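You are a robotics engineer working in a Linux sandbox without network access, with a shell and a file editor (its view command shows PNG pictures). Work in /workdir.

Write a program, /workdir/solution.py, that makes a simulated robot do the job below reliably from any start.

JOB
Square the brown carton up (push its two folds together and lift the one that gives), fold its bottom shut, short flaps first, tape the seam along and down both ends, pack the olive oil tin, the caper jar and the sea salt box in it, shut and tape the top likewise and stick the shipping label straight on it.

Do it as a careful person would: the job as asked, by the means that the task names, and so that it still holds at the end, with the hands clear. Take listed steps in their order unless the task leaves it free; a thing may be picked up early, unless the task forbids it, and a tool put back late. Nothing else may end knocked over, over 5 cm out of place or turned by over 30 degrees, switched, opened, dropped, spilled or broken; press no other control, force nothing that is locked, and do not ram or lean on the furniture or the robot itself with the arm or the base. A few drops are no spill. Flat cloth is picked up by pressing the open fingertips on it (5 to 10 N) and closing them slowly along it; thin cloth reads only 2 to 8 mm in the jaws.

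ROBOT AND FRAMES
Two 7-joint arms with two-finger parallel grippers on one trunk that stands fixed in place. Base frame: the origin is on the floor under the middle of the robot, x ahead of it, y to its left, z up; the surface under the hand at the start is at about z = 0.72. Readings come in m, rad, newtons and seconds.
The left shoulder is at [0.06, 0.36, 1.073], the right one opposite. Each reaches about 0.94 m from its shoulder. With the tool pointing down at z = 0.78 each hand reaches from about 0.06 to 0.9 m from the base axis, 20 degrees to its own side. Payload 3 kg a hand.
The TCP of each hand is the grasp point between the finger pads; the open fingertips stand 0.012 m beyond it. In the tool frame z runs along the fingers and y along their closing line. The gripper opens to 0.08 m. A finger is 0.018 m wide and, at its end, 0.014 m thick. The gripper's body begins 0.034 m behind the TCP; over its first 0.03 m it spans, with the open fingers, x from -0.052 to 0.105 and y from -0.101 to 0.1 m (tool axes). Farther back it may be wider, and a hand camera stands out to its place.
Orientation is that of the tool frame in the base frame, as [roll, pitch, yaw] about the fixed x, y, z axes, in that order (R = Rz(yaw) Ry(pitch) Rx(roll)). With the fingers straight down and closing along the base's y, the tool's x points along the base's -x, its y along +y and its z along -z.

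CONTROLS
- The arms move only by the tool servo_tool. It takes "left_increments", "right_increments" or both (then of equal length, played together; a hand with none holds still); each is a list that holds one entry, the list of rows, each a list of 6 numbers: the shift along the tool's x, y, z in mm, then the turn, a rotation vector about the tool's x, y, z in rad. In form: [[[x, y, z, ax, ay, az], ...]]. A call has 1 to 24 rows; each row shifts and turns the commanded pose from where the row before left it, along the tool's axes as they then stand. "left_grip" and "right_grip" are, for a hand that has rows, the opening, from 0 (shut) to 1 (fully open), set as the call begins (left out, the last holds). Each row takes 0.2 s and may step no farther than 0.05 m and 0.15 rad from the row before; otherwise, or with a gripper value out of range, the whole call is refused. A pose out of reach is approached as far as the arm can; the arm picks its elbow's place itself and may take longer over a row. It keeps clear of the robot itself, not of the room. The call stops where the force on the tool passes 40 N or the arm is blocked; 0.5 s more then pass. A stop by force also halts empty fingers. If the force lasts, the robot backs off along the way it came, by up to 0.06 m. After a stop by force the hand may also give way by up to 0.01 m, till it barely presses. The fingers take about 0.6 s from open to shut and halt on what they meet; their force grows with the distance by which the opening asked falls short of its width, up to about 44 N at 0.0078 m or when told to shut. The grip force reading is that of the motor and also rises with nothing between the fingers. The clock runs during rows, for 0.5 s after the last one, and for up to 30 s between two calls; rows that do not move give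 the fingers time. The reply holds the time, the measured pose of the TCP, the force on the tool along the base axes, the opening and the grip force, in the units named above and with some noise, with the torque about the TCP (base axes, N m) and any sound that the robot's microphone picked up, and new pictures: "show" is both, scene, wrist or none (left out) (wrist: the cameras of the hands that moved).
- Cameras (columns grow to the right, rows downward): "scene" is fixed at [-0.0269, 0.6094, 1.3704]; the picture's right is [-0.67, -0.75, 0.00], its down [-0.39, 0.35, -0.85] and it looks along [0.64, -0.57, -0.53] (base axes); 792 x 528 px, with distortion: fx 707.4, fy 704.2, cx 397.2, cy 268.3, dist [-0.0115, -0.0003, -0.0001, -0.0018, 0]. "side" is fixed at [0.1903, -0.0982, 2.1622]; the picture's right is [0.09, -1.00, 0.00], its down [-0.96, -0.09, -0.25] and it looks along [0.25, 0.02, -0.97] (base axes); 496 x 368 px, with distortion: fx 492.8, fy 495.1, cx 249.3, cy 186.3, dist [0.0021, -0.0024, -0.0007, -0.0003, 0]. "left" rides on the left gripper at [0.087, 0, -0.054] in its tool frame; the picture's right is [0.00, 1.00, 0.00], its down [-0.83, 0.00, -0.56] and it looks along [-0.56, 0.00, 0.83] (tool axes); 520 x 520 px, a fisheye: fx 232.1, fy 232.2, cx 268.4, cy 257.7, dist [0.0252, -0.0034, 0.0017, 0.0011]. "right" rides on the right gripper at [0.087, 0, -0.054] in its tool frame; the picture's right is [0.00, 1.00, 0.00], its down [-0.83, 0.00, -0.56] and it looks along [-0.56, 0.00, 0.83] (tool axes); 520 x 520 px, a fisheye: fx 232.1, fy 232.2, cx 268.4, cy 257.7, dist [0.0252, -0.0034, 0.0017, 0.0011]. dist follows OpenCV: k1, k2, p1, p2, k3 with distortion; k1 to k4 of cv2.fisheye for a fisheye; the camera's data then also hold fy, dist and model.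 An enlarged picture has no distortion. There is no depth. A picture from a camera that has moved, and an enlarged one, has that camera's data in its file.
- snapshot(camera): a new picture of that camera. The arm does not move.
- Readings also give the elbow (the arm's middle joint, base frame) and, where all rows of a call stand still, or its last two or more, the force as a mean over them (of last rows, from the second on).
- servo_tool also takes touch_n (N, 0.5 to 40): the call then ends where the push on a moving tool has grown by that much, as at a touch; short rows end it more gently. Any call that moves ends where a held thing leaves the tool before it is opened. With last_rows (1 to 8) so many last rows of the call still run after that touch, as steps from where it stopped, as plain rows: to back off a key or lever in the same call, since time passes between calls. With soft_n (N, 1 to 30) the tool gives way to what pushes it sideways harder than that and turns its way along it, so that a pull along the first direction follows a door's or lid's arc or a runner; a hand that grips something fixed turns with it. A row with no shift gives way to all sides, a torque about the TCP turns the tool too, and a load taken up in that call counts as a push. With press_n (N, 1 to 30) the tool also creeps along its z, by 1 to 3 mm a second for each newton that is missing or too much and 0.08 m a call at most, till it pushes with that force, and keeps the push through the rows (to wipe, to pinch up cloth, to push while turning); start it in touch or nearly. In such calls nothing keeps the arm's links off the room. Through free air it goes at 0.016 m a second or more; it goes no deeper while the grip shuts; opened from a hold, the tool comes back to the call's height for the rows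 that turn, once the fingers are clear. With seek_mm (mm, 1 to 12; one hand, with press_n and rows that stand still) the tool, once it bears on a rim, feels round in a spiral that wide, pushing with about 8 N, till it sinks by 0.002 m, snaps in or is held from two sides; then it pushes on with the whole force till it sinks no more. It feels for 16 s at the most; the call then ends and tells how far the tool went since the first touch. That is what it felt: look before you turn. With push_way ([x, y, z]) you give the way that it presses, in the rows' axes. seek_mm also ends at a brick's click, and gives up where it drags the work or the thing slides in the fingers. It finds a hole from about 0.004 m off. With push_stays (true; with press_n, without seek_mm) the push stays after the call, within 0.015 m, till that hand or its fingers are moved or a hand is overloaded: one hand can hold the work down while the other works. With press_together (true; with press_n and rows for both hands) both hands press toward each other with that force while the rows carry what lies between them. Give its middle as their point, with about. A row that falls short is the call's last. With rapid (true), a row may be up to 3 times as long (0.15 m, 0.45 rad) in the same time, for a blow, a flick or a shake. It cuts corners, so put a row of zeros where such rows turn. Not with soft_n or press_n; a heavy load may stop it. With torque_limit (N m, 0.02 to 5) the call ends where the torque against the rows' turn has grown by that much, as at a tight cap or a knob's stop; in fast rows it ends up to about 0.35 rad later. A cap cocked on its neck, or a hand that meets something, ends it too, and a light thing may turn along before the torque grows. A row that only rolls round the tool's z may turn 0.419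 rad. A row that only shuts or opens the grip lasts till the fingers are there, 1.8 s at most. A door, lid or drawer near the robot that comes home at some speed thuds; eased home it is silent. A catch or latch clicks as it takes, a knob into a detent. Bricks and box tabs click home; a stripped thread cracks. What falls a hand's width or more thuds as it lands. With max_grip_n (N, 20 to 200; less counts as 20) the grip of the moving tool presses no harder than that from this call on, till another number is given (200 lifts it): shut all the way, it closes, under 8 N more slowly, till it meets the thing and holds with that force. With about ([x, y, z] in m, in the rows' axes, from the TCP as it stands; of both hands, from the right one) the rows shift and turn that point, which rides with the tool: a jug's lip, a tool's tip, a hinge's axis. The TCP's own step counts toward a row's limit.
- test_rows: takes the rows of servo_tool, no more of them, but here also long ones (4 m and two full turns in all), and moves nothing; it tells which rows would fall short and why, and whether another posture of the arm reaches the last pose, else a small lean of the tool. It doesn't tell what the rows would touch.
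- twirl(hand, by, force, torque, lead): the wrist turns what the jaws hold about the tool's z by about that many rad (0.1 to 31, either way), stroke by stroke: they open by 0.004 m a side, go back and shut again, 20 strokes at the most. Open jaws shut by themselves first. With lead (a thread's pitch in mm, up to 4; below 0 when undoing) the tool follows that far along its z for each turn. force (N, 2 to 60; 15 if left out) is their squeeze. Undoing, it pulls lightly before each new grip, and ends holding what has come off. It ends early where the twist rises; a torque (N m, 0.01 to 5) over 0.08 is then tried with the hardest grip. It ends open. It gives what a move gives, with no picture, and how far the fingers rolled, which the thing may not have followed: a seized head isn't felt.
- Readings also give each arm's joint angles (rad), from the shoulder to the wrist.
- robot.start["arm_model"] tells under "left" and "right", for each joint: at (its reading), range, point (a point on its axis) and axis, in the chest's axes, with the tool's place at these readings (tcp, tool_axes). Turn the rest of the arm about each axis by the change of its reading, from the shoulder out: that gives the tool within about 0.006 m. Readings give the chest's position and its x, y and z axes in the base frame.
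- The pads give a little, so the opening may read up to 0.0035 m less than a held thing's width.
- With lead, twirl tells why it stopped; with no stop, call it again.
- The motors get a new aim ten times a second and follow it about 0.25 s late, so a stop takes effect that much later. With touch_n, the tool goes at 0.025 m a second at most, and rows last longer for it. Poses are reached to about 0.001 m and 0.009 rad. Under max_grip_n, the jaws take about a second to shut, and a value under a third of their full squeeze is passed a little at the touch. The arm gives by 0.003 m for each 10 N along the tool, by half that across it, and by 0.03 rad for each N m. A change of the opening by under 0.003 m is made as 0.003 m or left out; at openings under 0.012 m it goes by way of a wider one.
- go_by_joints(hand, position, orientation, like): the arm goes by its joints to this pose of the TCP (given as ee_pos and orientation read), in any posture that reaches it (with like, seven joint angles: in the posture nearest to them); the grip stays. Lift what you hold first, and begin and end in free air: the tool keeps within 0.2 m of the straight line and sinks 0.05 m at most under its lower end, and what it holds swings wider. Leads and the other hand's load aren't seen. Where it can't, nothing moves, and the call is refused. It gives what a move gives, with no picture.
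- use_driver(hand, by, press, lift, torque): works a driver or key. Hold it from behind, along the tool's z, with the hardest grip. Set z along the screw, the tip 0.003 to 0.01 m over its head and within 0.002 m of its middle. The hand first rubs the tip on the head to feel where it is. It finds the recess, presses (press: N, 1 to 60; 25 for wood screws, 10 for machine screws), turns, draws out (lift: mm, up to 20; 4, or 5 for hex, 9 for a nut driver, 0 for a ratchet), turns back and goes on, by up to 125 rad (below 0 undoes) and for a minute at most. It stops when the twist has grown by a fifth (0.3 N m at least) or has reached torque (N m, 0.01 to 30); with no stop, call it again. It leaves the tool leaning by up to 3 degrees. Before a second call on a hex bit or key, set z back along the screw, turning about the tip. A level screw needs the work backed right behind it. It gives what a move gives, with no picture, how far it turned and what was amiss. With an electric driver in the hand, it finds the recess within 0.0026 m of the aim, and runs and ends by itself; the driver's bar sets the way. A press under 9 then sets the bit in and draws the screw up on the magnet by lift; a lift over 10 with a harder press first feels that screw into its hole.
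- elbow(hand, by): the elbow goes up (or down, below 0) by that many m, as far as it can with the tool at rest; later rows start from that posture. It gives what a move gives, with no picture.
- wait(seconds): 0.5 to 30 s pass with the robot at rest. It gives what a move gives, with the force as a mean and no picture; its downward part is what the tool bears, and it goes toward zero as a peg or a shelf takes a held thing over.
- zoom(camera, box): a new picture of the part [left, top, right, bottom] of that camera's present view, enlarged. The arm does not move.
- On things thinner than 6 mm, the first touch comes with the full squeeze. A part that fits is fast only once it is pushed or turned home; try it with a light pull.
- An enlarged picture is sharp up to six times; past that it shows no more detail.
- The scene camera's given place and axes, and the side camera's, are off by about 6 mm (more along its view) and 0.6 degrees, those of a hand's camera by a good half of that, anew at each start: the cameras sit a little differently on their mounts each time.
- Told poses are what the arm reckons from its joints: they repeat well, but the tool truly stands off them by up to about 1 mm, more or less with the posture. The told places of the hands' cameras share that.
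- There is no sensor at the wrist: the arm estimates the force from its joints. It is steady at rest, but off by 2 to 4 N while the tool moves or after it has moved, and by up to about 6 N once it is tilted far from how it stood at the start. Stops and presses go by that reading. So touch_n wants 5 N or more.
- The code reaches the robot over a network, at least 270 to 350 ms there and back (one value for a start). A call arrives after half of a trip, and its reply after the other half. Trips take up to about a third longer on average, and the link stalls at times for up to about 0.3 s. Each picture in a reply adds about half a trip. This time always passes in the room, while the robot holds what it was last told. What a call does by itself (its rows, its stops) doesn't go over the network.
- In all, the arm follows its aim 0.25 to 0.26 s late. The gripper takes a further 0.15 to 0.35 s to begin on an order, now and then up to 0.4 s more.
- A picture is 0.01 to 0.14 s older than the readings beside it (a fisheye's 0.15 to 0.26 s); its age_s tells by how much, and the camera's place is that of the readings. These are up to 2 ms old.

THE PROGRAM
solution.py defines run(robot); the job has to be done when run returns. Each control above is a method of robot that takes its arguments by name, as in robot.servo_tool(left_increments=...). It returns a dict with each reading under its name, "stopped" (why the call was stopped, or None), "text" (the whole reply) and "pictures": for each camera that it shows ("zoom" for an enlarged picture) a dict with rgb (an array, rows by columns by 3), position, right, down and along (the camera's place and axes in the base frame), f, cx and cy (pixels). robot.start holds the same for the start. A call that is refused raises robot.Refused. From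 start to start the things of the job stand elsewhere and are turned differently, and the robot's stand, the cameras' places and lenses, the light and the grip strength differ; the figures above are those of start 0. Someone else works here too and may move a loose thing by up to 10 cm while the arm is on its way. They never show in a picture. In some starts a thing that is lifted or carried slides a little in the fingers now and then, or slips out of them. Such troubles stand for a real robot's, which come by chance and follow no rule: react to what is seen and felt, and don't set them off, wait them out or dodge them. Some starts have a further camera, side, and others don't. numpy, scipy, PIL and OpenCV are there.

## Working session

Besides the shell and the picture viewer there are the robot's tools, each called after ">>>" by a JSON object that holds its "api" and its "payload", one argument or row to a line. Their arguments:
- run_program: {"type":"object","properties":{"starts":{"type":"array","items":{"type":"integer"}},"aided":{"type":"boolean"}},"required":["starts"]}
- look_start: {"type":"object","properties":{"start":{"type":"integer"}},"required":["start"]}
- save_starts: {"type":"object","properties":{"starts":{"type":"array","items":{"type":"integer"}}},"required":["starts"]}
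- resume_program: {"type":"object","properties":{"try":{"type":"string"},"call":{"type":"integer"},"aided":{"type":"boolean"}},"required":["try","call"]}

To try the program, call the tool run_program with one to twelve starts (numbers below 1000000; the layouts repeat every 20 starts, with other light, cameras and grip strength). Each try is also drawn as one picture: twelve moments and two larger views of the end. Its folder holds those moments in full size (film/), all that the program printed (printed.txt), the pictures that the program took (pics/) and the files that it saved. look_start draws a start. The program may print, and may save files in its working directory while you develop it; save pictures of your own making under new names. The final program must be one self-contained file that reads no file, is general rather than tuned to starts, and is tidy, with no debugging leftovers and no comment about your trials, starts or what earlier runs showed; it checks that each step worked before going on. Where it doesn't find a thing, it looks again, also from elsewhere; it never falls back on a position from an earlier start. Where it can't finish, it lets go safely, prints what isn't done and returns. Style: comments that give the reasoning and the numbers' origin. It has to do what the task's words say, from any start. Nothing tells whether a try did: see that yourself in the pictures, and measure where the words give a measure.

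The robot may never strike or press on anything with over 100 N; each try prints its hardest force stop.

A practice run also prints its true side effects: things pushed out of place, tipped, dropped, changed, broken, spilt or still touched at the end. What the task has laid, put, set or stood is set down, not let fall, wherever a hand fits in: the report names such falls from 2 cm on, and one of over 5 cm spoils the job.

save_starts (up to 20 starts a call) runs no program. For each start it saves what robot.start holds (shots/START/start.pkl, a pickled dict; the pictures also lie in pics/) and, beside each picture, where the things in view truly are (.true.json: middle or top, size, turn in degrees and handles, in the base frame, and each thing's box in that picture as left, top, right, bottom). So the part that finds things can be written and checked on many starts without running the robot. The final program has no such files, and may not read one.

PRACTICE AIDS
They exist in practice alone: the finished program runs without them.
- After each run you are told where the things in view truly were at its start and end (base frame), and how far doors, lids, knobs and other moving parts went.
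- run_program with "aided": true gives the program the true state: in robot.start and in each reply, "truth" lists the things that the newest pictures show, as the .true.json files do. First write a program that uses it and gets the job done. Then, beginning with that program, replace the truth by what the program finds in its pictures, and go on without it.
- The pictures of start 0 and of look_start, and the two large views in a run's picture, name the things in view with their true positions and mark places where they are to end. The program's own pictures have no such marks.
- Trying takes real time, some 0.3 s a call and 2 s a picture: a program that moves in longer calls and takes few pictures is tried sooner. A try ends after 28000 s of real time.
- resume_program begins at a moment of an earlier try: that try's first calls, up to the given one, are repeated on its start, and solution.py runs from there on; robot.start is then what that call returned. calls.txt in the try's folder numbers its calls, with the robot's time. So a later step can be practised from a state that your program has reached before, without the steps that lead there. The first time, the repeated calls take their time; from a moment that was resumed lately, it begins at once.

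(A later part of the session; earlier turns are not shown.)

```bash
cd /workdir/dev; cat src/c_vision.py
```

```text
# ---------------------------------------------------------------- pictures

# Colours as hue, its tolerance, and least and greatest saturation in the plane
# (log red/green, log blue/green), with white at the origin. Light and shade
# leave these alone, and the table's blue tells each camera's colour cast.
TABLE_CHROMA = (-0.18, 0.13)
TINTS = {'table': (144, 28, 0.13, 0.38), 'card': (-59, 16, 0.29, 0.66), 'tape': (-59, 16, 0.6, 9),
         'red': (-5, 16, 0.6, 9), 'brass': (-70, 22, 0.62, 9),
         TIN: (-120, 35, 0.18, 9), JAR: (39, 20, 0.4, 9), SALT: (140, 18, 0.45, 9)}
GOOD_TINTS = {TIN: TIN, JAR: JAR, SALT: (SALT, 'white')}


def ramp(value, middle, width):
    return np.clip(0.5 + (value - middle) / width, 0, 1)


class Eye:
    """What is learned about a hand camera: its colour cast and how it sits on its mount."""

    def __init__(self, rgb):
        seen = rgb[60:300, 100:420].reshape(-1, 3) + 3.0
        chroma = np.log(seen[:, ::2] / seen[:, 1:2])
        middle = vec(*TABLE_CHROMA)
        for radius in (0.2, 0.12, 0.08, 0.08):      # climb to the table's cluster
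            near = np.linalg.norm(chroma - middle, axis=1) < radius
            if not near.any():
                raise Trouble('the table is not in view')
            middle = np.median(chroma[near], axis=0)
        self.cast = (middle - TABLE_CHROMA).astype(np.float32)
        self.table_level = float(np.median(seen[near, 1]))
        self.mount = np.zeros(6)                    # shift and turn, in the camera's axes


class View:
    """A fisheye picture with its place in the room."""

    def __init__(self, picture, eye):
        self.picture, self.eye, self.tints = picture, eye, {}
        self.rgb = cv2.GaussianBlur(picture['rgb'].astype(np.float32), (0, 0), 0.6)
        smooth = cv2.GaussianBlur(self.rgb, (0, 0), 0.7) + 3
        a, b = np.moveaxis(np.log(smooth[..., ::2] / smooth[..., 1:2]) - eye.cast, -1, 0)
        self.hue, self.saturation = np.degrees(np.arctan2(b, a)), np.hypot(a, b)
        self.level = smooth[..., 1] / eye.table_level
        self.settle()

    def settle(self):
        told = np.array([self.picture[key] for key in ('right', 'down', 'along')]).T
        self.position = self.picture['position'] + told @ self.eye.mount[:3]
        self.axes = told @ Rotation.from_rotvec(self.eye.mount[3:]).as_matrix()

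    def tint(self, name):
        """From 0 to 1 for each pixel: how well it has this colour, or one of these."""
        if name not in self.tints:
            if isinstance(name, tuple):
                match = np.max([self.tint(one) for one in name], axis=0)
            elif name == 'white':
                match = ramp(-self.saturation, -0.13, 0.06) * ramp(self.level, 1.1, 0.2)
            else:
                hue, spread, least, most = TINTS[name]
                match = (ramp(-abs(wrap(self.hue - hue)), -spread, 8)
                         * ramp(self.saturation, least, 0.06) * ramp(-self.saturation, -most, 0.1))
            self.tints[name] = match.astype(np.float32)
        return self.tints[name]

    def project(self, points):
        """Pixels of these points, and whether each lies in the free part of the picture."""
        c = self.picture
        x, y, z = np.moveaxis((points - self.position) @ self.axes, -1, 0)
        across = np.hypot(x, y) + 1e-12
        angle = np.arctan2(across, z)
        scale = angle * np.polyval([*c['dist'][::-1], 1], angle ** 2) / across
        u, v = c['f'] * x * scale + c['cx'], c['fy'] * y * scale + c['cy']
        # The image circle ends at 62 degrees; the hand's own fingers begin 15 degrees under the middle.
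        return np.stack([u, v], -1).astype(np.float32), (angle < 1.05) & (y * scale < 0.26)

    def sample(self, image, points):
        """The image's values at an array of points, rows by columns by 3."""
        pixels, free = self.project(points)
        return cv2.remap(image, pixels[..., 0], pixels[..., 1], cv2.INTER_LINEAR), free


def first_hit(blocks, origin, rays):
    """How far each ray runs till it meets a block."""
    inverse = np.linalg.inv(blocks[:, 1:])
    start = np.einsum('bi,bij->bj', origin - blocks[:, 0], inverse)
    way = np.einsum('ri,bij->rbj', rays, inverse)
    way[abs(way) < 1e-9] = 1e-9
    a, b = -start / way, (1 - start) / way
    enter, leave = np.minimum(a, b).max(-1), np.maximum(a, b).min(-1)
    return np.where((enter < leave) & (enter > 0), enter, np.inf).min(1)


class Outline:
    """Points on those edges of a model that a view sees against something behind."""

    def __init__(self, blocks, view, spacing=0.006):
        eye = np.einsum('bi,bij->bj', view.position - blocks[:, 0], np.linalg.inv(blocks[:, 1:]))
        facing = np.stack([eye < 0, eye > 1], -1)
        index, local, way = [], [], []
        for b, k, s, t in itertools.product(range(len(blocks)), range(3), (0, 1), (0, 1)):
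            i, j = (k + 1) % 3, (k + 2) % 3
            count = int(np.linalg.norm(blocks[b, k + 1]) / spacing)
            if count and facing[b, i, s] != facing[b, j, t]:
                spots = np.zeros((count, 3))
                spots[:, i], spots[:, j], spots[:, k] = s, t, (np.arange(count) + 0.5) / count
                index += [b] * count
                local += [*spots]
                way += [blocks[b, k + 1]] * count
        self.index, self.local = np.array(index), np.array(local)
        points = self.points(blocks)
        sight = points - view.position
        distance = np.linalg.norm(sight, axis=1)
        out = unit(np.cross(way, sight))
        middles = blocks[:, 0] + blocks[:, 1:].sum(1) / 2
        out *= np.sign(((points - middles[self.index]) * out).sum(1))[:, None]
        pixel = distance / view.picture['f']
        behind = first_hit(blocks, view.position, unit(sight + out * pixel[:, None] * 1.5)) - distance
        keep = (behind > 0.006) & view.project(points)[1]
        self.index, self.local, self.out = self.index[keep], self.local[keep], out[keep]
        self.pixel, self.bare = pixel[keep], np.isinf(behind[keep])

    def points(self, blocks):
        own = blocks[self.index]
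        return own[:, 0] + np.einsum('ni,nij->nj', self.local, own[:, 1:])

    def search(self, blocks, view, tint, reach):
        """For each point, how many pixels farther out the picture has its edge, and how clearly."""
        steps = np.arange(-reach - 3, reach + 3.1, 0.5)
        line = self.points(blocks)[:, None] + (self.out * self.pixel[:, None])[:, None] * steps[:, None]
        colour, own = view.sample(view.rgb, line)[0], view.sample(view.tint(tint), line)[0]
        slope = np.linalg.norm(colour[:, 2:] - colour[:, :-2], axis=-1)
        before, at, after = slope[:, 4:-6], slope[:, 5:-5], slope[:, 6:-4]
        contrast = at / (colour[:, 6:-6].mean(-1) + 25)
        # The thing's colour has to lie inside the edge and, on the bare outline, not outside it.
        clear = np.clip(contrast / 0.12, 0, 1) ** 2 * own[:, 1:-11] * (1 - 0.8 * self.bare[:, None] * own[:, 11:-1])
        clear *= (at >= before) & (at > after)
        best = np.argmax(clear * np.sqrt(contrast) * np.exp(-(steps[6:-6] / reach) ** 2), axis=1)
        pick = np.arange(len(best)), best
        bend = np.minimum(before[pick] - 2 * at[pick] + after[pick], -1e-6)
        return steps[6:-6][best] + np.clip((before[pick] - after[pick]) / bend / 4, -0.25, 0.25), clear[pick]


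def fit(model, guess, spread, views, tint, calibrate=False, reaches=(12, 8, 5, 3, 2, 2)):
    """Pull the model's edges onto those in the pictures; returns its numbers and the share that agree.

    spread is how far each number may be from the guess. With calibrate, the
    mounts of the cameras are fitted too (told to be off by about 3 mm and 0.35 degrees).
    """
    eyes = list(dict.fromkeys(view.eye for view in views)) if calibrate else []
    count = len(guess)
    prior = np.concatenate([guess, np.zeros(6 * len(eyes))])
    scale = np.concatenate([spread, np.tile([0.003] * 3 + [0.005] * 3, len(eyes))])
    numbers = np.concatenate([guess, *(eye.mount for eye in eyes)]).astype(float)
    agree = 0.0
    for reach in reaches:
        blocks = model(numbers[:count])
        nudged = [model(numbers[:count] + step * 1e-3) for step in np.diag(spread)]
        slopes, misses, weights = [], [], []
        for view in views:
            outline = Outline(blocks, view)
            if not len(outline.index):
                continue
            miss, weight = outline.search(blocks, view, tint, reach)
            points, out = outline.points(blocks), outline.out / outline.pixel[:, None]
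            slope = np.zeros((len(points), len(numbers)))
            slope[:, :count] = np.stack([((outline.points(b) - points) * out).sum(1) * 1e3 for b in nudged], 1)
            if calibrate:
                k = count + 6 * eyes.index(view.eye)
                lever = np.cross(points - view.position, out)
                slope[:, k:k + 6] = -np.hstack([out @ view.axes, lever @ view.axes]) * scale[k:k + 6]
            slopes, misses, weights = slopes + [slope], misses + [miss], weights + [weight]
        if not slopes:
            return numbers[:count], 0.0
        slope, miss, weight = np.vstack(slopes), np.concatenate(misses), np.concatenate(weights)
        step = np.zeros(len(numbers))
        for tolerance in (reach, reach / 2, reach / 3, reach / 3):
            # Neighbouring points err together, so each counts for a quarter.
            robust = weight / (1 + ((miss - slope @ step) / tolerance) ** 2) ** 2 / 4
            step = np.linalg.solve(slope.T @ (slope * robust[:, None]) + np.eye(len(step)),
                                   slope.T @ (miss * robust) + (prior - numbers) / scale)
        numbers += step * scale
        agree = float(np.mean((abs(miss - slope @ step) < 1.3) & (weight > 0.2)))
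        for k, eye in enumerate(eyes):
            eye.mount = numbers[count + 6 * k:count + 6 * k + 6].copy()
        for view in views:
            view.settle()
    return numbers[:count], agree


# The room from above, in squares of 2 mm: all that the arms can reach on the table.
GRID = 0.002
PLAN_X, PLAN_Y = np.arange(0.1, 1.15, GRID), np.arange(-0.85, 0.55, GRID)


def from_above(view, tint, z):
    """Where on the level z the view shows that colour, rows along x and columns along y."""
    points = np.stack([*np.meshgrid(PLAN_X, PLAN_Y, indexing='ij'), np.full((len(PLAN_X), len(PLAN_Y)), z)], -1)
    match, free = view.sample(view.tint(tint), points)
    return ((match > 0.5) & free).astype(np.uint8)


def patches(view, tint, z, close=0.008, least=0.0004):
    """The patches of a colour on the level z, each as its outline's points."""
    size = int(close / GRID) | 1
    mask = cv2.morphologyEx(from_above(view, tint, z), cv2.MORPH_CLOSE, np.ones((size, size)))
    mask = cv2.morphologyEx(mask, cv2.MORPH_OPEN, np.ones((3, 3)))
    outlines = cv2.findContours(mask, cv2.RETR_EXTERNAL, cv2.CHAIN_APPROX_NONE)[0]
    return [np.column_stack([PLAN_X[o[:, 0, 1]], PLAN_Y[o[:, 0, 0]]]).astype(np.float32)
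            for o in outlines if cv2.contourArea(o) * GRID ** 2 > least]


def rectangle(points):
    """x, y, the yaw of the longer side, length and width of the least rectangle round the points."""
    (x, y), (a, b), yaw = cv2.minAreaRect(points * 1000)
    return x / 1000, y / 1000, wrap(yaw if a > b else yaw + 90, period=180), max(a, b) / 1000, min(a, b) / 1000


def best_fit(tries, views, tint, spread, least):
    """Of several (model, guess) pairs the fit that agrees best, as (numbers, model), or None."""
    results = [(*fit(model, guess, spread, views, tint), model) for model, guess in tries]
    numbers, agree, model = max(results, key=lambda result: result[1], default=(None, 0, None))
    return (numbers, model) if agree > least else None


def find_table(views):
    """The x of the table's front edge and the y of its left and right edges."""
    blue = np.max([from_above(view, 'table', TABLE) for view in views], axis=0)
    blue = cv2.morphologyEx(blue, cv2.MORPH_OPEN, np.ones((3, 3)))
    count, labels, stats, _ = cv2.connectedComponentsWithStats(blue)
    if count < 2:
        raise Trouble('the table is not in view')
    blue = labels == 1 + np.argmax(stats[1:, cv2.CC_STAT_AREA])
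    columns = blue[:, blue.any(0)]
    front = float(np.percentile(PLAN_X[columns.argmax(0)], 25))
    rows = blue[(PLAN_X > front + 0.02) & (PLAN_X < front + 0.4)]
    rows = rows[rows.any(1)]
    return (front, float(np.percentile(PLAN_Y[::-1][rows[:, ::-1].argmax(1)], 75)),
            float(np.percentile(PLAN_Y[rows.argmax(1)], 25)))


def find_flat_carton(views, on_table):
    tries = []
    for view in views:
        for patch in patches(view, 'card', TABLE + 0.008, least=0.03):
            x, y, yaw, length, width = rectangle(patch)
            if on_table(x, y):
                middle = Place(x, y, wrap(yaw + 90, period=180)).shifted(0, HALF_W)
                tries.append((lying_carton, vec(*middle.numbers, 2)))
    found = best_fit(tries, views, 'card', (0.02, 0.02, 5, 0.1), 0.6)
    return found and Place(*found[0][:3])


def find_gun(views, on_table):
    """The gun shows two red patches: the round hub and the long handle."""
    tries = []
    for view in views:
        shapes = [rectangle(patch) for patch in patches(view, 'red', GUN_Z + 0.02)]
        for hub, handle in itertools.permutations([s for s in shapes if on_table(*s[:2])], 2):
            way = vec(*hub[:2]) - handle[:2]
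            if hub[4] > 0.06 and handle[3] > 0.09 and abs(np.linalg.norm(way) - np.linalg.norm(GUN_ROLL)) < 0.025:
                yaw = math.degrees(math.atan2(way[1], way[0]) - math.atan2(GUN_ROLL[1], GUN_ROLL[0]))
                tries.append((gun_model, Place(*hub[:2], yaw).shifted(*-GUN_ROLL[:2]).numbers))
    found = best_fit(tries, views, 'red', (0.01, 0.01, 5), 0.5)
    return found and Place(*found[0], GUN_Z)


def find_label(views, where, z=LABEL_Z):
    tries = []
    for view in views:
        for patch in patches(view, 'white', z, close=0.012, least=0.004):
            x, y, yaw, length, width = rectangle(patch)
            if where(x, y) and abs(length - LABEL_L) < 0.02 and abs(width - LABEL_W) < 0.02:
                tries.append((label_model(z), vec(x, y, yaw)))
    found = best_fit(tries, views, 'white', (0.01, 0.01, 5), 0.5)
    return found and Place(*found[0], z)


def find_good(name, views, on_table):
    size = GOODS[name]
    tries = []
    for view in views:
        for patch in patches(view, name, TABLE + size[2] - 0.004, close=0.016, least=0.001):
            x, y, yaw, length, width = rectangle(patch)
            if on_table(x, y):
                # The salt box's blue leaves out a white band along one side.
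                sides = (-0.008, 0.008) if name == SALT else (0,)
                tries += [(good_model(name, size), Place(x, y, yaw).shifted(0, side).numbers) for side in sides]
    found = best_fit(tries, views, GOOD_TINTS[name], (0.01, 0.01, 10), 0.35)
    return found and Place(*found[0])


def spout_ahead(tin, views):
    """The tin's place turned so that its x points to the brass spout, if a view shows that."""
    ends = np.array([[tin.at(s * x, y, 0.024) for x in np.arange(0.063, 0.075, 0.001) for y in np.linspace(-0.006, 0.006, 5)]
                     for s in (1, -1)])
    ahead, behind = sum(view.sample(view.tint('brass'), ends)[0].mean(1) for view in views)
    return tin.shifted(0, 0, 180 * (behind > ahead + 0.03))


def refit(model, place, tint, first, close):
    """The place from the view that found it and a close one; None if by the close one it is not there any more."""
    numbers, agree = fit(model, place.numbers, (0.005, 0.005, 4), [close], tint)
    if agree < 0.3 or Place(*numbers).apart(place) > 0.012:
        return None
    return Place(*fit(model, numbers, (0.005, 0.005, 4), [first, close], tint, reaches=(5, 3, 2, 2))[0], place.origin[2])


def likeliest(model, shape, near, views):
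    """Where within 0.18 m of a place the carton of this shape lies best inside its colour, for three ranges of yaw."""
    cloud = dots(model(vec(0, 0, 0, *shape)), 0.02)
    cloud = cloud[::len(cloud) // 200]
    shifts = np.array([(x, y, 0) for x, y in around(near, 0.18, 0.015)])
    for yaws in near.yaw + np.arange(-90, 91, 9).reshape(3, -1):
        scores = {}
        for yaw in yaws:
            points = shifts[:, None] + cloud @ rot(Z, yaw).T
            score = sum(np.where(free, match, 0.5).mean(1) for match, free in
                        (view.sample(view.tint(('card', 'tape')), points) for view in views))
            scores[score.max()] = vec(*shifts[score.argmax(), :2], yaw, *shape)
        yield scores[max(scores)]


def bare_share(blocks, views):
    """The share of the points 6 mm inside the carton's expected outline that show no card."""
    bare = []
    for view in views:
        outline = Outline(blocks, view)
        points = (outline.points(blocks) - outline.out * 0.006)[outline.bare]
        points = points[np.isfinite(first_hit(blocks, view.position, unit(points - view.position)))]
        if len(points):
            match, free = view.sample(view.tint(('card', 'tape')), points[None])
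            bare += list(match[free] < 0.3)
    return float(np.mean(bare)) if bare else 0.0


def lies_in(name, box, views):
    """Whether 3 square cm of a good's colour show through the carton's opening."""
    ticks = np.stack(np.meshgrid(np.arange(-HALF_L, HALF_L, GRID), np.arange(-HALF_W, HALF_W, GRID), 0), -1)[:, :, 0]
    return any((view.sample(view.tint(name), box.spread(ticks))[0] > 0.5).sum() * GRID ** 2 > 0.0003 for view in views)


def tape_cover(box, views):
    """The share of the seam that is taped, and how far the tape runs down the far and the near end.

    The first view sees the far end and the second the near one. Tape is twice
    as saturated as the card beside it, except where it glares.
    """
    def taped(view, line):
        across = np.array([[box.at(x, y, z) for y in (-0.012, 0, 0.012, -0.045, 0.045)] for x, z in line])
        saturation = view.sample(view.saturation.astype(np.float32), across)[0]
        return saturation[:, :3].mean(1) > 1.3 * saturation[:, 3:].mean(1)

    seam = [(x, BOARD) for x in np.linspace(-0.1, 0.1, 41)]
    depths = np.arange(0.006, 0.07, 0.002)
    legs = [taped(view, [(s * END, -depth) for depth in depths]) for view, s in zip(views, (1, -1))]
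    return (np.max([taped(view, seam) for view in views], axis=0).mean(),
            *(BOARD + depths[np.argmin([*leg[:-1], False])] for leg in legs))


def find_leaflet(view, room):
    """The x of the foot of the leaflet that leans at the back of the table, and the y of its two ends."""
    white = from_above(view, 'white', TABLE)
    white[:, (PLAN_Y > room.left - 0.02) | (PLAN_Y < room.right - 0.02)] = 0
    white[PLAN_X < room.front + 0.2] = 0
    white = cv2.morphologyEx(white, cv2.MORPH_CLOSE, np.ones((3, 3)))
    # Only the leaflet is white over 0.16 m across; the label is narrower.
    white = cv2.morphologyEx(white, cv2.MORPH_OPEN, np.ones((1, int(0.16 / GRID))))
    columns = white.any(0)
    if columns.sum() * GRID < 0.2:
        return None
    y, x = PLAN_Y[columns], PLAN_X[white[:, columns].argmax(0)]
    foot = x < np.percentile(x, 30) + 0.03
    # It is 0.42 m wide; the feeder may hide its left end.
    return float(np.percentile(x[foot], 5)), float(max(y[foot].max(), y[foot].min() + 0.42)), float(y[foot].min())
```

```bash
cd /workdir/dev; cat src/z_debug.py; cat B G M; cat e46.py; cat t9.py; cat sub.py
```

```text
# ================================================================ DEV ONLY
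import sys, json, pickle, base64, traceback, time, zlib
np.set_printoptions(precision=1, suppress=True, linewidth=200)
class D: log=None; n=0; truth={}; first={}; pics=0; last=[]; t0=0
def print(*a):
    if D.log is None: D.log=open('log.txt','w')
    D.log.write(' '.join(str(x) for x in a)+'\n'); D.log.flush()
def fm(v,k=0): return '('+','.join(f'{x:.{k}f}' for x in v)+')'
def fp(p): return 'None' if p is None else ('(%.0f,%.0f,%.1f)'%(p.origin[0]*1000,p.origin[1]*1000,p.yaw) if isinstance(p,Place) else str(p))
def enc(o):
    if isinstance(o,(Place,Eye,Room)): return {'__c':type(o).__name__,**{k:enc(v) for k,v in vars(o).items()}}
    if isinstance(o,dict): return {k:enc(v) for k,v in o.items()}
    if type(o) in (list,tuple): return type(o)(enc(v) for v in o)
    if isinstance(o,np.ndarray) and o.size>3000: return o.astype(np.float16)
    return o
def dec(o):
    if isinstance(o,dict) and '__c' in o:
        x=object.__new__(globals()[o['__c']]); vars(x).update({k:dec(v) for k,v in o.items() if k!='__c'}); return x
    if isinstance(o,dict): return {k:dec(v) for k,v in o.items()}
    if type(o) in (list,tuple): return type(o)(dec(v) for v in o)
    if isinstance(o,np.ndarray) and o.dtype==np.float16: return o.astype(float)
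    return o
_call=Arms.call
def call(self,control,**kw):
    D.n+=1
    try: r=_call(self,control,**kw)
    except Trouble as t: D.n-=1; print('  REFUSED',str(t)[:200]); raise
    for t in r.get('truth',[]) or []: D.truth[t['name']]=t
    ex=[l for l in r['text'].split('\n') if l and not l.startswith(('clock','left_','right_','chest','camera','picture')) and 'joints allow' not in l and 'every row' not in l]
    if control in('snapshot','zoom'): ex=[l for l in ex if l.startswith('heard')]
    ex=[l for l in ex if set(l[6:].replace(',',' ').split())!={'rip'}]
    if ex: print(f'  #{D.n}',control[:5],' | '.join(ex)[:260])
    if 'left_ee_pos' in r:
        with open('q.txt','a') as f:
            f.write(f"{D.n} {r['clock']:.0f} {control[:5]} "+' '.join(f"{h[0].upper()}{fm(np.array(r[h+'_ee_pos'])*1000)} F{fm(r[h+'_contact_force'])} o{r[h+'_opening']*1000:.1f} q{fm(r[h+'_joint angles'],1)}" for h in HANDS)+'\n')
        for h in HANDS:
            if np.linalg.norm(r[h+'_contact_force'])>26: print(f'  #{D.n} FORCE',h,fm(r[h+'_contact_force']))
    return r
Arms.call=call
_view=Job.view
def view(self,hand):
    old=D.truth; D.truth={}
    v=_view(self,hand); name=f'v{D.n:03d}{hand[0]}'; v.name=name; v.truth=D.truth; D.truth={**old,**D.truth}
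    cv2.imwrite(name+'.png',v.picture['rgb'][...,::-1])
    json.dump({**{k:np.asarray(x).tolist() for k,x in v.picture.items() if k!='rgb'},'hand':hand,'mount':v.eye.mount.tolist(),'cast':v.eye.cast.tolist(),'level':v.eye.table_level,'truth':v.truth},open(name+'.json','w'))
    for n,t in v.truth.items():
        if n in (*GOODS,'red tape gun','brown carton') and 'centre' in t:
            if n in D.first and math.dist(D.first[n],t['centre'])>0.006 and n!='brown carton': print(f'  #{D.n} moved {n} {fm(np.array(D.first[n])*1000)}->{fm(np.array(t["centre"])*1000)} yaw{t["yaw"]} tilt{t["tilt"]}')
            D.first[n]=t['centre']
    return v
Job.view=view
def carton_error(blocks,yaw,T,lying):
    walls=blocks[::3]; mid=walls[:,0]+walls[:,1:].sum(1)/2; es=[]
    for n in ('brown carton','brown carton back wall','brown carton left wall','brown carton right wall'):
        if n in T:
            d=mid-T[n]['centre']; es.append(d[np.argmin(np.linalg.norm(d,axis=1))])
    s='e'+fm(np.mean(es,0)*1000,1)+'max%.1f'%(np.linalg.norm(es,axis=1).max()*1000) if es else ''
    if 'brown carton' in T: s+=' dyaw%.1f'%wrap(yaw-T['brown carton']['yaw'],period=90)
    return s+' '+' '.join(''.join(w[0] if w!='back' else 'k' for w in k.split()[2:])+f"={T[k]['now']:.0f}" for k in sorted(T) if 'now' in T[k] and 'carton' in k and abs(T[k]['now'])>2.5 and 'back wall' not in k and 'right wall' not in k)
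_locate=Job.locate
def locate(self,posture,guess,views):
    numbers,agree=_locate(self,posture,guess,views); T={k:t for v in views for k,t in v.truth.items()}
    with open('fits.txt','a') as f: f.write(json.dumps([[k for k,p in POSTURES.items() if p is posture][0],list(guess),[v.name for v in views],list(numbers),agree])+'\n')
    print(f'  #{D.n} see {fp(Place(*numbers[:3]))} d{fm((numbers-guess)[:2]*1000)} {fm(numbers[3:])} a{agree:.2f}',carton_error(posture.model(numbers),numbers[2],T,False))
    return numbers,agree
Job.locate=locate
def thing_error(p,n):
    t=D.truth.get(n)
    if not p or not t or 'centre' not in t: return ''
    off={'red tape gun':('handles',7,0),'shipping label':('centre',0,90)}.get(n,('centre',0,0)); c=t[off[0]]; c=c[0] if off[0]=='handles' else c
    e=Place(c[0],c[1],t['yaw']+off[2]).local(p.origin)*1000
    return 'e(%.1f,%.1f,%.1f)'%(e[0]-off[1]+5.5*(n==TIN),e[1],0 if n==JAR else wrap(p.yaw-t['yaw']-off[2],period=360 if n in(TIN,'red tape gun') else 180))
def logged(name,thing=None):
    f=globals()[name]
    def g(*a,**k):
        t=time.process_time(); r=f(*a,**k); t=time.process_time()-t
        if isinstance(r,Plan): print(f'  {name} {fp(r.choice)} {r.blocking or ""} {t:.1f}s')
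        else: n=thing or a[0]; print(f'  {name} {n[-3:]} {fp(r)}',thing_error(r,n))
        return r
    g.__name__=name; globals()[name]=g
for _n in [n for n in globals() if n.startswith('plan_')]+['find_good']: logged(_n)
_refit=refit
def refit(model,place,tint,a,b):
    ag=fit(model,place.numbers,(0.005,0.005,4),[b],tint); r=_refit(model,place,tint,a,b); n='red tape gun' if tint=='red' else tint if isinstance(tint,str) else SALT; print('  refit',b.name,fp(r),thing_error(r,n),'a%.2f d%.1f'%(ag[1],Place(*ag[0]).apart(place)*1000)); return r
logged('find_gun','red tape gun'); logged('find_label','shipping label')
_cover=tape_cover
def tape_cover(box,views):
    r=_cover(box,views); print('  tape',fm(r,3),views[0].name); return r
_bare=bare_share
_check=Job.check_carton
def check_carton(self,*hands):
    global fit
    f=fit
    def g(model,guess,spread,views,*a,**k):
        n,agree=f(model,guess,spread,views,*a,**k); print('  hover',views[0].name,fm((n-guess)[:2]*1000,1),'%.1f a%.2f b%.2f'%(n[2]-guess[2],agree,_bare(model(guess),views))); return n,agree
    fit=g
    try: _check(self,*hands)
    finally: fit=f
Job.check_carton=check_carton
def gun_state(job,tag):
    t=[t for t in job.arms.call('snapshot',camera='scene').get('truth',[]) or [] if t['name']=='red tape gun']
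    if t and 'handles' in t[0]:
        p,R=job.arms.pose(RIGHT); A=R@GUN_GRASP[1].T; o=p-A@GUN_GRASP[0]; r=job.arms.reading
        print('  gun',tag,'handle',fm(A.T@(t[0]['handles'][0]-o)*1000-(7,0,0),1),'centre',fm(A.T@(t[0]['centre']-o)*1000,1),'ff%.0f o%.1f'%(r['right_finger_force'],r['right_opening']*1000))
_roll=Job.roll_tape
def roll_tape(self):
    gun_state(self,'lifted')
    try: _roll(self)
    finally: gun_state(self,'after')
Job.roll_tape=roll_tape
_do=Job.let_go
def let_go(self):
    D.pics+=1; print(f'  TROUBLE{D.pics} #{D.n}',''.join(f'{f.name}:{f.lineno} ' for f in traceback.extract_tb(sys.exc_info()[2])[1:]))
    for c in ('scene',*HANDS):
        r=self.arms.call('snapshot',camera=c); cv2.imwrite(f'y{D.pics}_{c}.png',r['pictures'][c]['rgb'][...,::-1])
    _do(self)
Job.let_go=let_go
def run(robot):
    job=Job(robot); first=0
    if 'RESUME' in globals():
        S=pickle.loads(zlib.decompress(base64.b64decode(RESUME))); first=S['k']; D.n+=S['n']; vars(job).update(dec(S['job'])); job.arms.aim=S['aim']
    try:
        for k,(name,step) in enumerate(job.steps()):
            if k<first: continue
            if k>=globals().get('LAST',99): break
            pickle.dump(dict(k=k,n=D.n,aim=job.arms.aim,job=enc({a:v for a,v in vars(job).items() if a not in('arms','clouds')})),open(f'state{k}.pkl','wb'))
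            print(f"[{k}] {name} #{D.n} t{job.arms.reading['clock']:.0f}")
            job.do(name,step)
            if k==0:
                print('  cal',carton_error(job.carton_blocks(),job.box.yaw,D.truth,True),[fm(e.mount*1000,1) for e in job.eyes.values()],fp(job.box))
        print('DONE',f"t{job.arms.reading['clock']:.0f}")
    except Exception as e:
        print('FAILED',f'#{D.n}',repr(e)[:300]); print(''.join(f'{f.name}:{f.lineno} ' for f in traceback.extract_tb(e.__traceback__)))
        for c in ('scene',*HANDS): cv2.imwrite(f'z_{c}.png',robot.snapshot(camera=c)['pictures'][c]['rgb'][...,::-1])
#!/usr/bin/env python3
"""B [run_dir_prefix stage] [last=N] [extra.py]: build the debug solution.py (optionally resuming at a stage)"""
import sys,glob,pickle,base64,zlib,os
src=''.join(open(f).read() for f in sorted(glob.glob('/workdir/dev/src/[a-fz]_*.py')))
a=[x for x in sys.argv[1:] if not x.startswith('last=') and not x.endswith('.py')]
for x in sys.argv[1:]:
    if x.startswith('last='): src+=f'\nLAST={x[5:]}\n'
    if x.endswith('.py'): src+='\n'+open('/workdir/dev/'+x).read()
if a:
    d=glob.glob(f'/workdir/runs/{a[0]}*')[0]; raw=open(f'{d}/state{a[1]}.pkl','rb').read()
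    src+=f'\nRESUME={base64.b64encode(zlib.compress(raw))!r}\n'; print('resume',os.path.basename(d),'call',pickle.loads(raw)['n'])
compile(src,'s','exec'); open('/workdir/solution.py','w').write(src)
#!/usr/bin/env python3
"""G run [starts..] [-s stage] : condensed logs (only troubles and unusual lines)"""
import sys,glob,re
a=sys.argv[1:]; run=a[0]; ks=a[1:]
for d in sorted(glob.glob(f'/workdir/runs/{int(run):03d}_*'),key=lambda d:int(d.split('start')[1])):
    if ks and d.split('start')[1] not in ks: continue
    print('==',d[14:]); stage=''; seen=set()
    for l in open(d+'/log.txt'):
        l=l.rstrip()
        if l.startswith('['): stage=l.split(']')[0]+'] '+l.split()[-2]; continue
        if re.match(r'\s+(#\d+ see|hover|find_|plan_|cal |refit)',l):
            m=re.search(r'hover.* a([\d.]+)',l)
            if not (m and float(m.group(1))<0.45) and 'None' not in l: continue
        if re.search(r'heard: (rip|snap|,| )*$',l) or 'test_' in l: continue
        key=re.sub(r'[-\d.#]+','',l)
        if key in seen and 'tape (' not in l and 'moved' not in l: continue
        seen.add(key)
        if stage: print(stage); stage=''
        print(l[:200])
#!/usr/bin/env python3
"""M cols width names... : montage of pictures of the last run -> /tmp/a.jpg"""
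import sys,glob,cv2,numpy as np,os,re
ds=sorted(glob.glob('/workdir/runs/*'),key=lambda d:int(os.path.basename(d).split('_')[0]))
d=ds[-1]; a=sys.argv[1:]
if a[0].startswith('@'): r,_,k=a[0][1:].partition('_'); d=[x for x in ds if int(os.path.basename(x).split('_')[0])==int(r) and (not k or x.endswith('start'+k))][0]; a=a[1:]
n,w=int(a[0]),int(a[1]); fs=[]
for p in a[2:]: fs+=sorted(glob.glob(os.path.join(d,p+'.png')))
ims=[]
for f in fs:
    i=cv2.imread(f); i=cv2.resize(i,(w,int(w*i.shape[0]/i.shape[1])),interpolation=cv2.INTER_AREA)
    cv2.putText(i,os.path.basename(f)[:-4],(4,16),0,0.5,(0,255,255),1,cv2.LINE_AA); ims.append(i)
rows=[]
for k in range(0,len(ims),n):
    r=ims[k:k+n]; h=max(i.shape[0] for i in r)
    r=np.hstack([np.pad(i,((0,h-i.shape[0]),(0,0),(0,0))) for i in r]); rows.append(np.pad(r,((0,0),(0,n*w-r.shape[1]),(0,0))))
cv2.imwrite('/tmp/a.jpg',np.vstack(rows),[1,90])
def st(job,tag):
    a=job.arms; r=a.reading; p,R=a.pose(RIGHT); aim=a.aim[RIGHT]; b=job.box
    tw=Rotation.from_matrix(R@aim[1].T).as_rotvec()@b.y
    print('   ',tag,'o%.1f'%(r['right_opening']*1000),'F',fm(np.array(r['right_contact_force'])@b.axes,1),'My %.2f'%(np.array(r['right_moment'])@b.y),'d',fm((p-aim[0])@b.axes*1000,1),'tw %.1f'%(tw*1000),'t%.0f'%r['clock'])
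def roll_tape(self):
    arms, box, r = self.arms, self.box, ROLLER_R
    def gun(x, z, lean): return holding(gun_at(box, x, z, lean), GUN_GRASP)
    def mv(tag,*a,**k): arms.move(right=gun(*a),**{'step':0.003,'rest':2,**k}); st(self,tag+str(np.round(np.array(a)*(1000,1000,1))))
    arms.go(right=[moved(gun(0.06, 0.11, -10), -box.y * 0.1), gun(END + 0.02, 0.08, -15), gun(END + 0.03, 0.02, -25)], step=0.03, turn=0.1)
    mv('free',END+r+0.012,-0.04,-25,step=0.02); mv('free',END+r+0.004,-0.04,-25)
    for p in (0,.003,.006,.009,.012,.015): mv('in',END+r-p,-0.04,-25)
    for z,p in ((-.03,.017),(-.02,.019),(-.01,.021),(-.004,.022)): mv('up',END+r-p,z,-25,step=0.005)
    mv('c',END+r-.016,.006,-24); mv('c',END+0.0,r+.005,-20); mv('c',END-0.012,r+.005,-12); mv('c',END-0.018,r-.004,-10); mv('top',0.05,r-.004,-5,step=.005)
    arms.move(left=hold_long(box, 0.04), step=0.01)
    arms.go(left=[moved(hold_long(box, 0.08), box.y * 0.15), moved(hold_side(box, 0.08), box.y * 0.1), hold_side(box, 0.015)])
    arms.move(left=hold_side(box, -0.008), step=0.003, rest=2)
    mv('top',-0.04,r-.004,15,step=.008); mv('top',0.01-END,r-.004,30,step=.008)
    mv('c',-END-r/2,r-.005,40); mv('c',-END-r-.004,.002,54); mv('c',-END-r-.004,-.006,54)
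    for p in (0,.003,.006,.009,.012): mv('in',-END-r+p,-.008,54)
    for z,p in ((-.018,.014),(-.028,.016),(-.038,.018),(-.05,.02)): mv('dn',-END-r+p,z,54,step=.0035)
    arms.heard=''
    for lean in (54,50,46,42,38):
        mv('cut',-END-r+.02,-.05,lean,turn=.03)
        if 'snap' in arms.heard: break
    mv('off',-END-0.03,-.05,lean,step=CREEP)
    arms.move(right=[gun(-END - 0.04, 0.05, 30), moved(gun(-END, 0.08, 0), -box.y * 0.2)], step=0.03, turn=0.1)
    arms.move(left=hold_side(box, 0.05), step=0.02)
Job.roll_tape=roll_tape
TRIES=1
Job.check_carton=lambda *a:None
exec(open('v3.py').read())
ims=[]
for run,n in (('070_start3',182),('070_start4',225),('070_start13',161),('070_start13',447),('070_start5',175)):
    fits=[json.loads(l) for l in open(rd(run+'/')+'fits.txt')] if 0 else [json.loads(l) for l in open(f'/workdir/runs/{run}/fits.txt')]
    f=[f for f in fits if f[2][0]==f'v{n}l'][0]; box=Place(*f[3][:3],POSTURES[f[0]].z); row=[]
    for name,s in zip(f[2],(1,-1)):
        p=json.load(open(f'/workdir/runs/{run}/{name}.json')); p['rgb']=cv2.imread(f'/workdir/runs/{run}/{name}.png')[...,::-1].copy()
        e=object.__new__(Eye); e.cast=np.float32(p['cast']); e.table_level=p['level']; e.mount=np.array(p['mount']); v=View(p,e)
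        g=np.array([[box.at(s*END,y,-d) for y in np.arange(-.08,.08,.0008)] for d in np.arange(-.01,.1,.0008)])
        sat=v.sample(v.saturation.astype(np.float32),g)[0]
        row+=[v.sample(v.picture['rgb'],g)[0][...,::-1],cv2.cvtColor(np.uint8(np.clip(sat*200,0,255)),cv2.COLOR_GRAY2BGR)]
        print(run,name,'tape',sat[15:100:8,90:110].mean(1),'card',sat[15:100:8,[44,156]].mean(1))
    ims.append(np.hstack(row))
cv2.imwrite('/tmp/a.jpg',np.vstack(ims),[1,92])
def sub(f,a,b,n=1):
    f='/workdir/dev/src/'+{'a':'a_base','b':'b_arms','c':'c_vision','d':'d_poses','e':'e_room','f':'f_job','z':'z_debug'}[f]+'.py'
    s=open(f).read(); assert a in s,(f,a); assert n==0 or s.count(a)==1,(s.count(a),a); open(f,'w').write(s.replace(a,b))
def between(f,a,b,new):
    f='/workdir/dev/src/'+{'a':'a_base','b':'b_arms','c':'c_vision','d':'d_poses','e':'e_room','f':'f_job','z':'z_debug'}[f]+'.py'
    s=open(f).read(); assert s.count(a)==1,(s.count(a),a); i=s.index(a); j=s.index(b,i) if b else len(s); open(f,'w').write(s[:i]+new+s[j:])
```

```bash
cd /workdir; cat runs/071*/log.txt; ls runs/071*/ runs/071*/film
```

```text
[5] shutting and taping the bottom #147 t297
  #164 see (445,-135,42.9) d(-6,2) (2,90,90,90,90) a0.56 e(-0.1,0.6,0.0)max1.1 dyaw-0.1 kbf=90 fbf=90 ftf=4 lbf=90 lw=88 rbf=90
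  find_gun gun (510,-390,6.7) e(0.6,0.6,0.7)
  refit v169r (510,-390,6.7) e(0.1,0.5,0.7) a0.65 d3.0
  refit v171r (511,-390,6.2) e(1.4,0.0,0.2) a0.75 d1.3
    free[133. -40. -25.] o22.0 F (2.0,0.6,-5.2) My 0.48 d (-0.5,1.9,0.1) tw 2.4 t378
    free[125. -40. -25.] o22.0 F (2.9,0.2,-5.5) My 0.49 d (-0.7,2.1,-0.1) tw 2.4 t380
    in[121. -40. -25.] o22.0 F (4.6,0.1,-5.7) My 0.28 d (0.2,1.7,0.5) tw -6.6 t382
    in[118. -40. -25.] o22.0 F (6.4,0.4,-5.8) My 0.01 d (0.5,2.0,0.2) tw -14.9 t383
    in[115. -40. -25.] o22.4 F (7.1,0.5,-5.7) My -0.08 d (0.6,1.8,0.8) tw -17.4 t384
    in[112. -40. -25.] o22.6 F (7.6,0.4,-5.6) My -0.21 d (1.4,1.8,0.2) tw -18.2 t386
    in[109. -40. -25.] o23.2 F (7.6,-0.1,-5.7) My -0.21 d (0.5,1.8,0.1) tw -16.8 t387
    in[106. -40. -25.] o23.6 F (6.8,-0.8,-5.6) My -0.29 d (0.7,1.8,0.8) tw -18.1 t389
    up[104. -30. -25.] o23.8 F (6.3,-0.3,-7.0) My -0.31 d (0.6,1.6,0.2) tw -19.6 t390
    up[102. -20. -25.] o24.0 F (5.9,0.4,-6.9) My -0.40 d (0.8,1.8,-0.2) tw -18.0 t392
    up[100. -10. -25.] o24.4 F (5.7,-0.3,-6.2) My -0.26 d (1.0,1.3,0.2) tw -18.0 t394
    up[ 99.  -4. -25.] o24.4 F (5.0,-0.5,-6.6) My -0.15 d (1.2,1.2,0.4) tw -16.9 t396
    c[105.   6. -24.] o24.0 F (2.4,0.1,-6.4) My 0.17 d (0.1,1.5,0.0) tw -3.7 t398
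    c[109.  17. -20.] o22.0 F (1.3,0.3,-7.6) My 0.39 d (-0.6,1.3,0.3) tw 3.1 t401
    c[ 97.  17. -12.] o22.0 F (2.1,0.0,-6.1) My 0.35 d (-0.5,1.7,0.3) tw 0.5 t404
    c[ 91.   8. -10.] o22.2 F (3.7,0.5,5.6) My 0.98 d (-0.2,1.5,4.1) tw 15.1 t406
    top[50.  8. -5.] o22.4 F (3.3,0.5,6.5) My 0.79 d (0.7,1.7,4.2) tw 9.0 t410
    top[-40.   8.  15.] o22.2 F (4.0,1.7,8.7) My -0.05 d (0.4,0.6,4.6) tw -21.5 t427
    top[-99.   8.  30.] o22.8 F (3.7,-0.6,0.9) My 0.11 d (-0.6,0.9,0.5) tw -12.6 t431
    c[-115.    7.   40.] o22.6 F (1.5,0.5,-0.3) My 0.09 d (-0.3,0.4,0.8) tw -3.4 t436
    c[-125.    2.   54.] o22.2 F (3.3,-0.2,-5.4) My 0.67 d (-0.2,0.5,0.2) tw -4.3 t441
    c[-125.   -6.   54.] o22.2 F (1.9,-0.1,-4.5) My 0.43 d (-0.3,0.4,-0.7) tw -4.3 t442
    in[-121.   -8.   54.] o22.2 F (0.8,0.3,-5.8) My 0.50 d (-0.1,0.4,-0.7) tw -4.3 t444
    in[-118.   -8.   54.] o22.4 F (-1.9,0.0,-5.4) My 0.97 d (-1.2,0.5,-0.5) tw 9.6 t446
    in[-115.   -8.   54.] o22.6 F (-2.2,0.4,-5.5) My 0.94 d (-1.1,0.4,-0.3) tw 11.4 t447
    in[-112.   -8.   54.] o23.2 F (-2.6,0.5,-5.7) My 1.07 d (-1.2,-0.2,0.1) tw 12.4 t448
    in[-109.   -8.   54.] o23.6 F (-2.5,0.3,-6.1) My 0.89 d (-1.0,0.6,0.0) tw 12.1 t450
    dn[-107.  -18.   54.] o23.8 F (-1.3,0.0,-4.4) My 1.15 d (-0.9,0.1,-0.5) tw 14.0 t452
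    dn[-105.  -28.   54.] o24.2 F (-1.4,0.7,-4.9) My 0.96 d (-0.7,0.2,-0.1) tw 15.8 t453
    dn[-103.  -38.   54.] o24.4 F (-1.8,0.1,-5.0) My 0.95 d (-0.9,-0.1,-0.3) tw 15.8 t455
    dn[-101.  -50.   54.] o24.8 F (-2.2,-0.3,-3.6) My 1.09 d (-0.8,0.1,0.0) tw 14.0 t457
    cut[-101.  -50.   54.] o24.8 F (-2.1,-0.4,-3.8) My 1.09 d (-0.8,0.1,0.0) tw 14.0 t459
  #215 servo heard: snap
    cut[-101.  -50.   50.] o24.8 F (-4.1,1.3,-4.7) My 0.89 d (-0.7,-0.1,0.7) tw 3.7 t461
    off[-139.  -50.   50.] o24.6 F (2.9,0.0,-6.7) My 0.52 d (1.0,1.2,0.6) tw 0.6 t464
  #229 see (445,-137,42.8) d(1,-1) (2,90,90,90,90) a0.48 e(-0.0,0.7,0.0)max1.9 dyaw-0.2 kbf=90 fbf=90 lbf=90 lw=88 rbf=90
  tape (1.000,0.066,0.010) v228l
shutting and taping the bottom: the tape covers 100% of the seam and runs 10 mm down one end
  TROUBLE1 #229 shut_and_tape:2014 
FAILED #234 Trouble('shutting and taping the bottom failed 1 times')
run:2208 do:1392 
runs/071_start4/:
calls.txt
film
film.png
fits.txt
log.txt
pics
printed.txt
q.txt
solution.py
state5.pkl
v164r.json
v164r.png
v166r.json
v166r.png
v169r.json
v169r.png
v171r.json
v171r.png
v228l.json
v228l.png
v229r.json
v229r.png
y1_left.png
y1_right.png
y1_scene.png
z_left.png
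z_right.png
z_scene.png

runs/071_start4/film:
00_0s.png
01_41s.png
02_66s.png
03_90s.png
04_120s.png
05_154s.png
06_197s.png
07_244s.png
08_301s.png
09_376s.png
10_468s.png
11_500s.png
```

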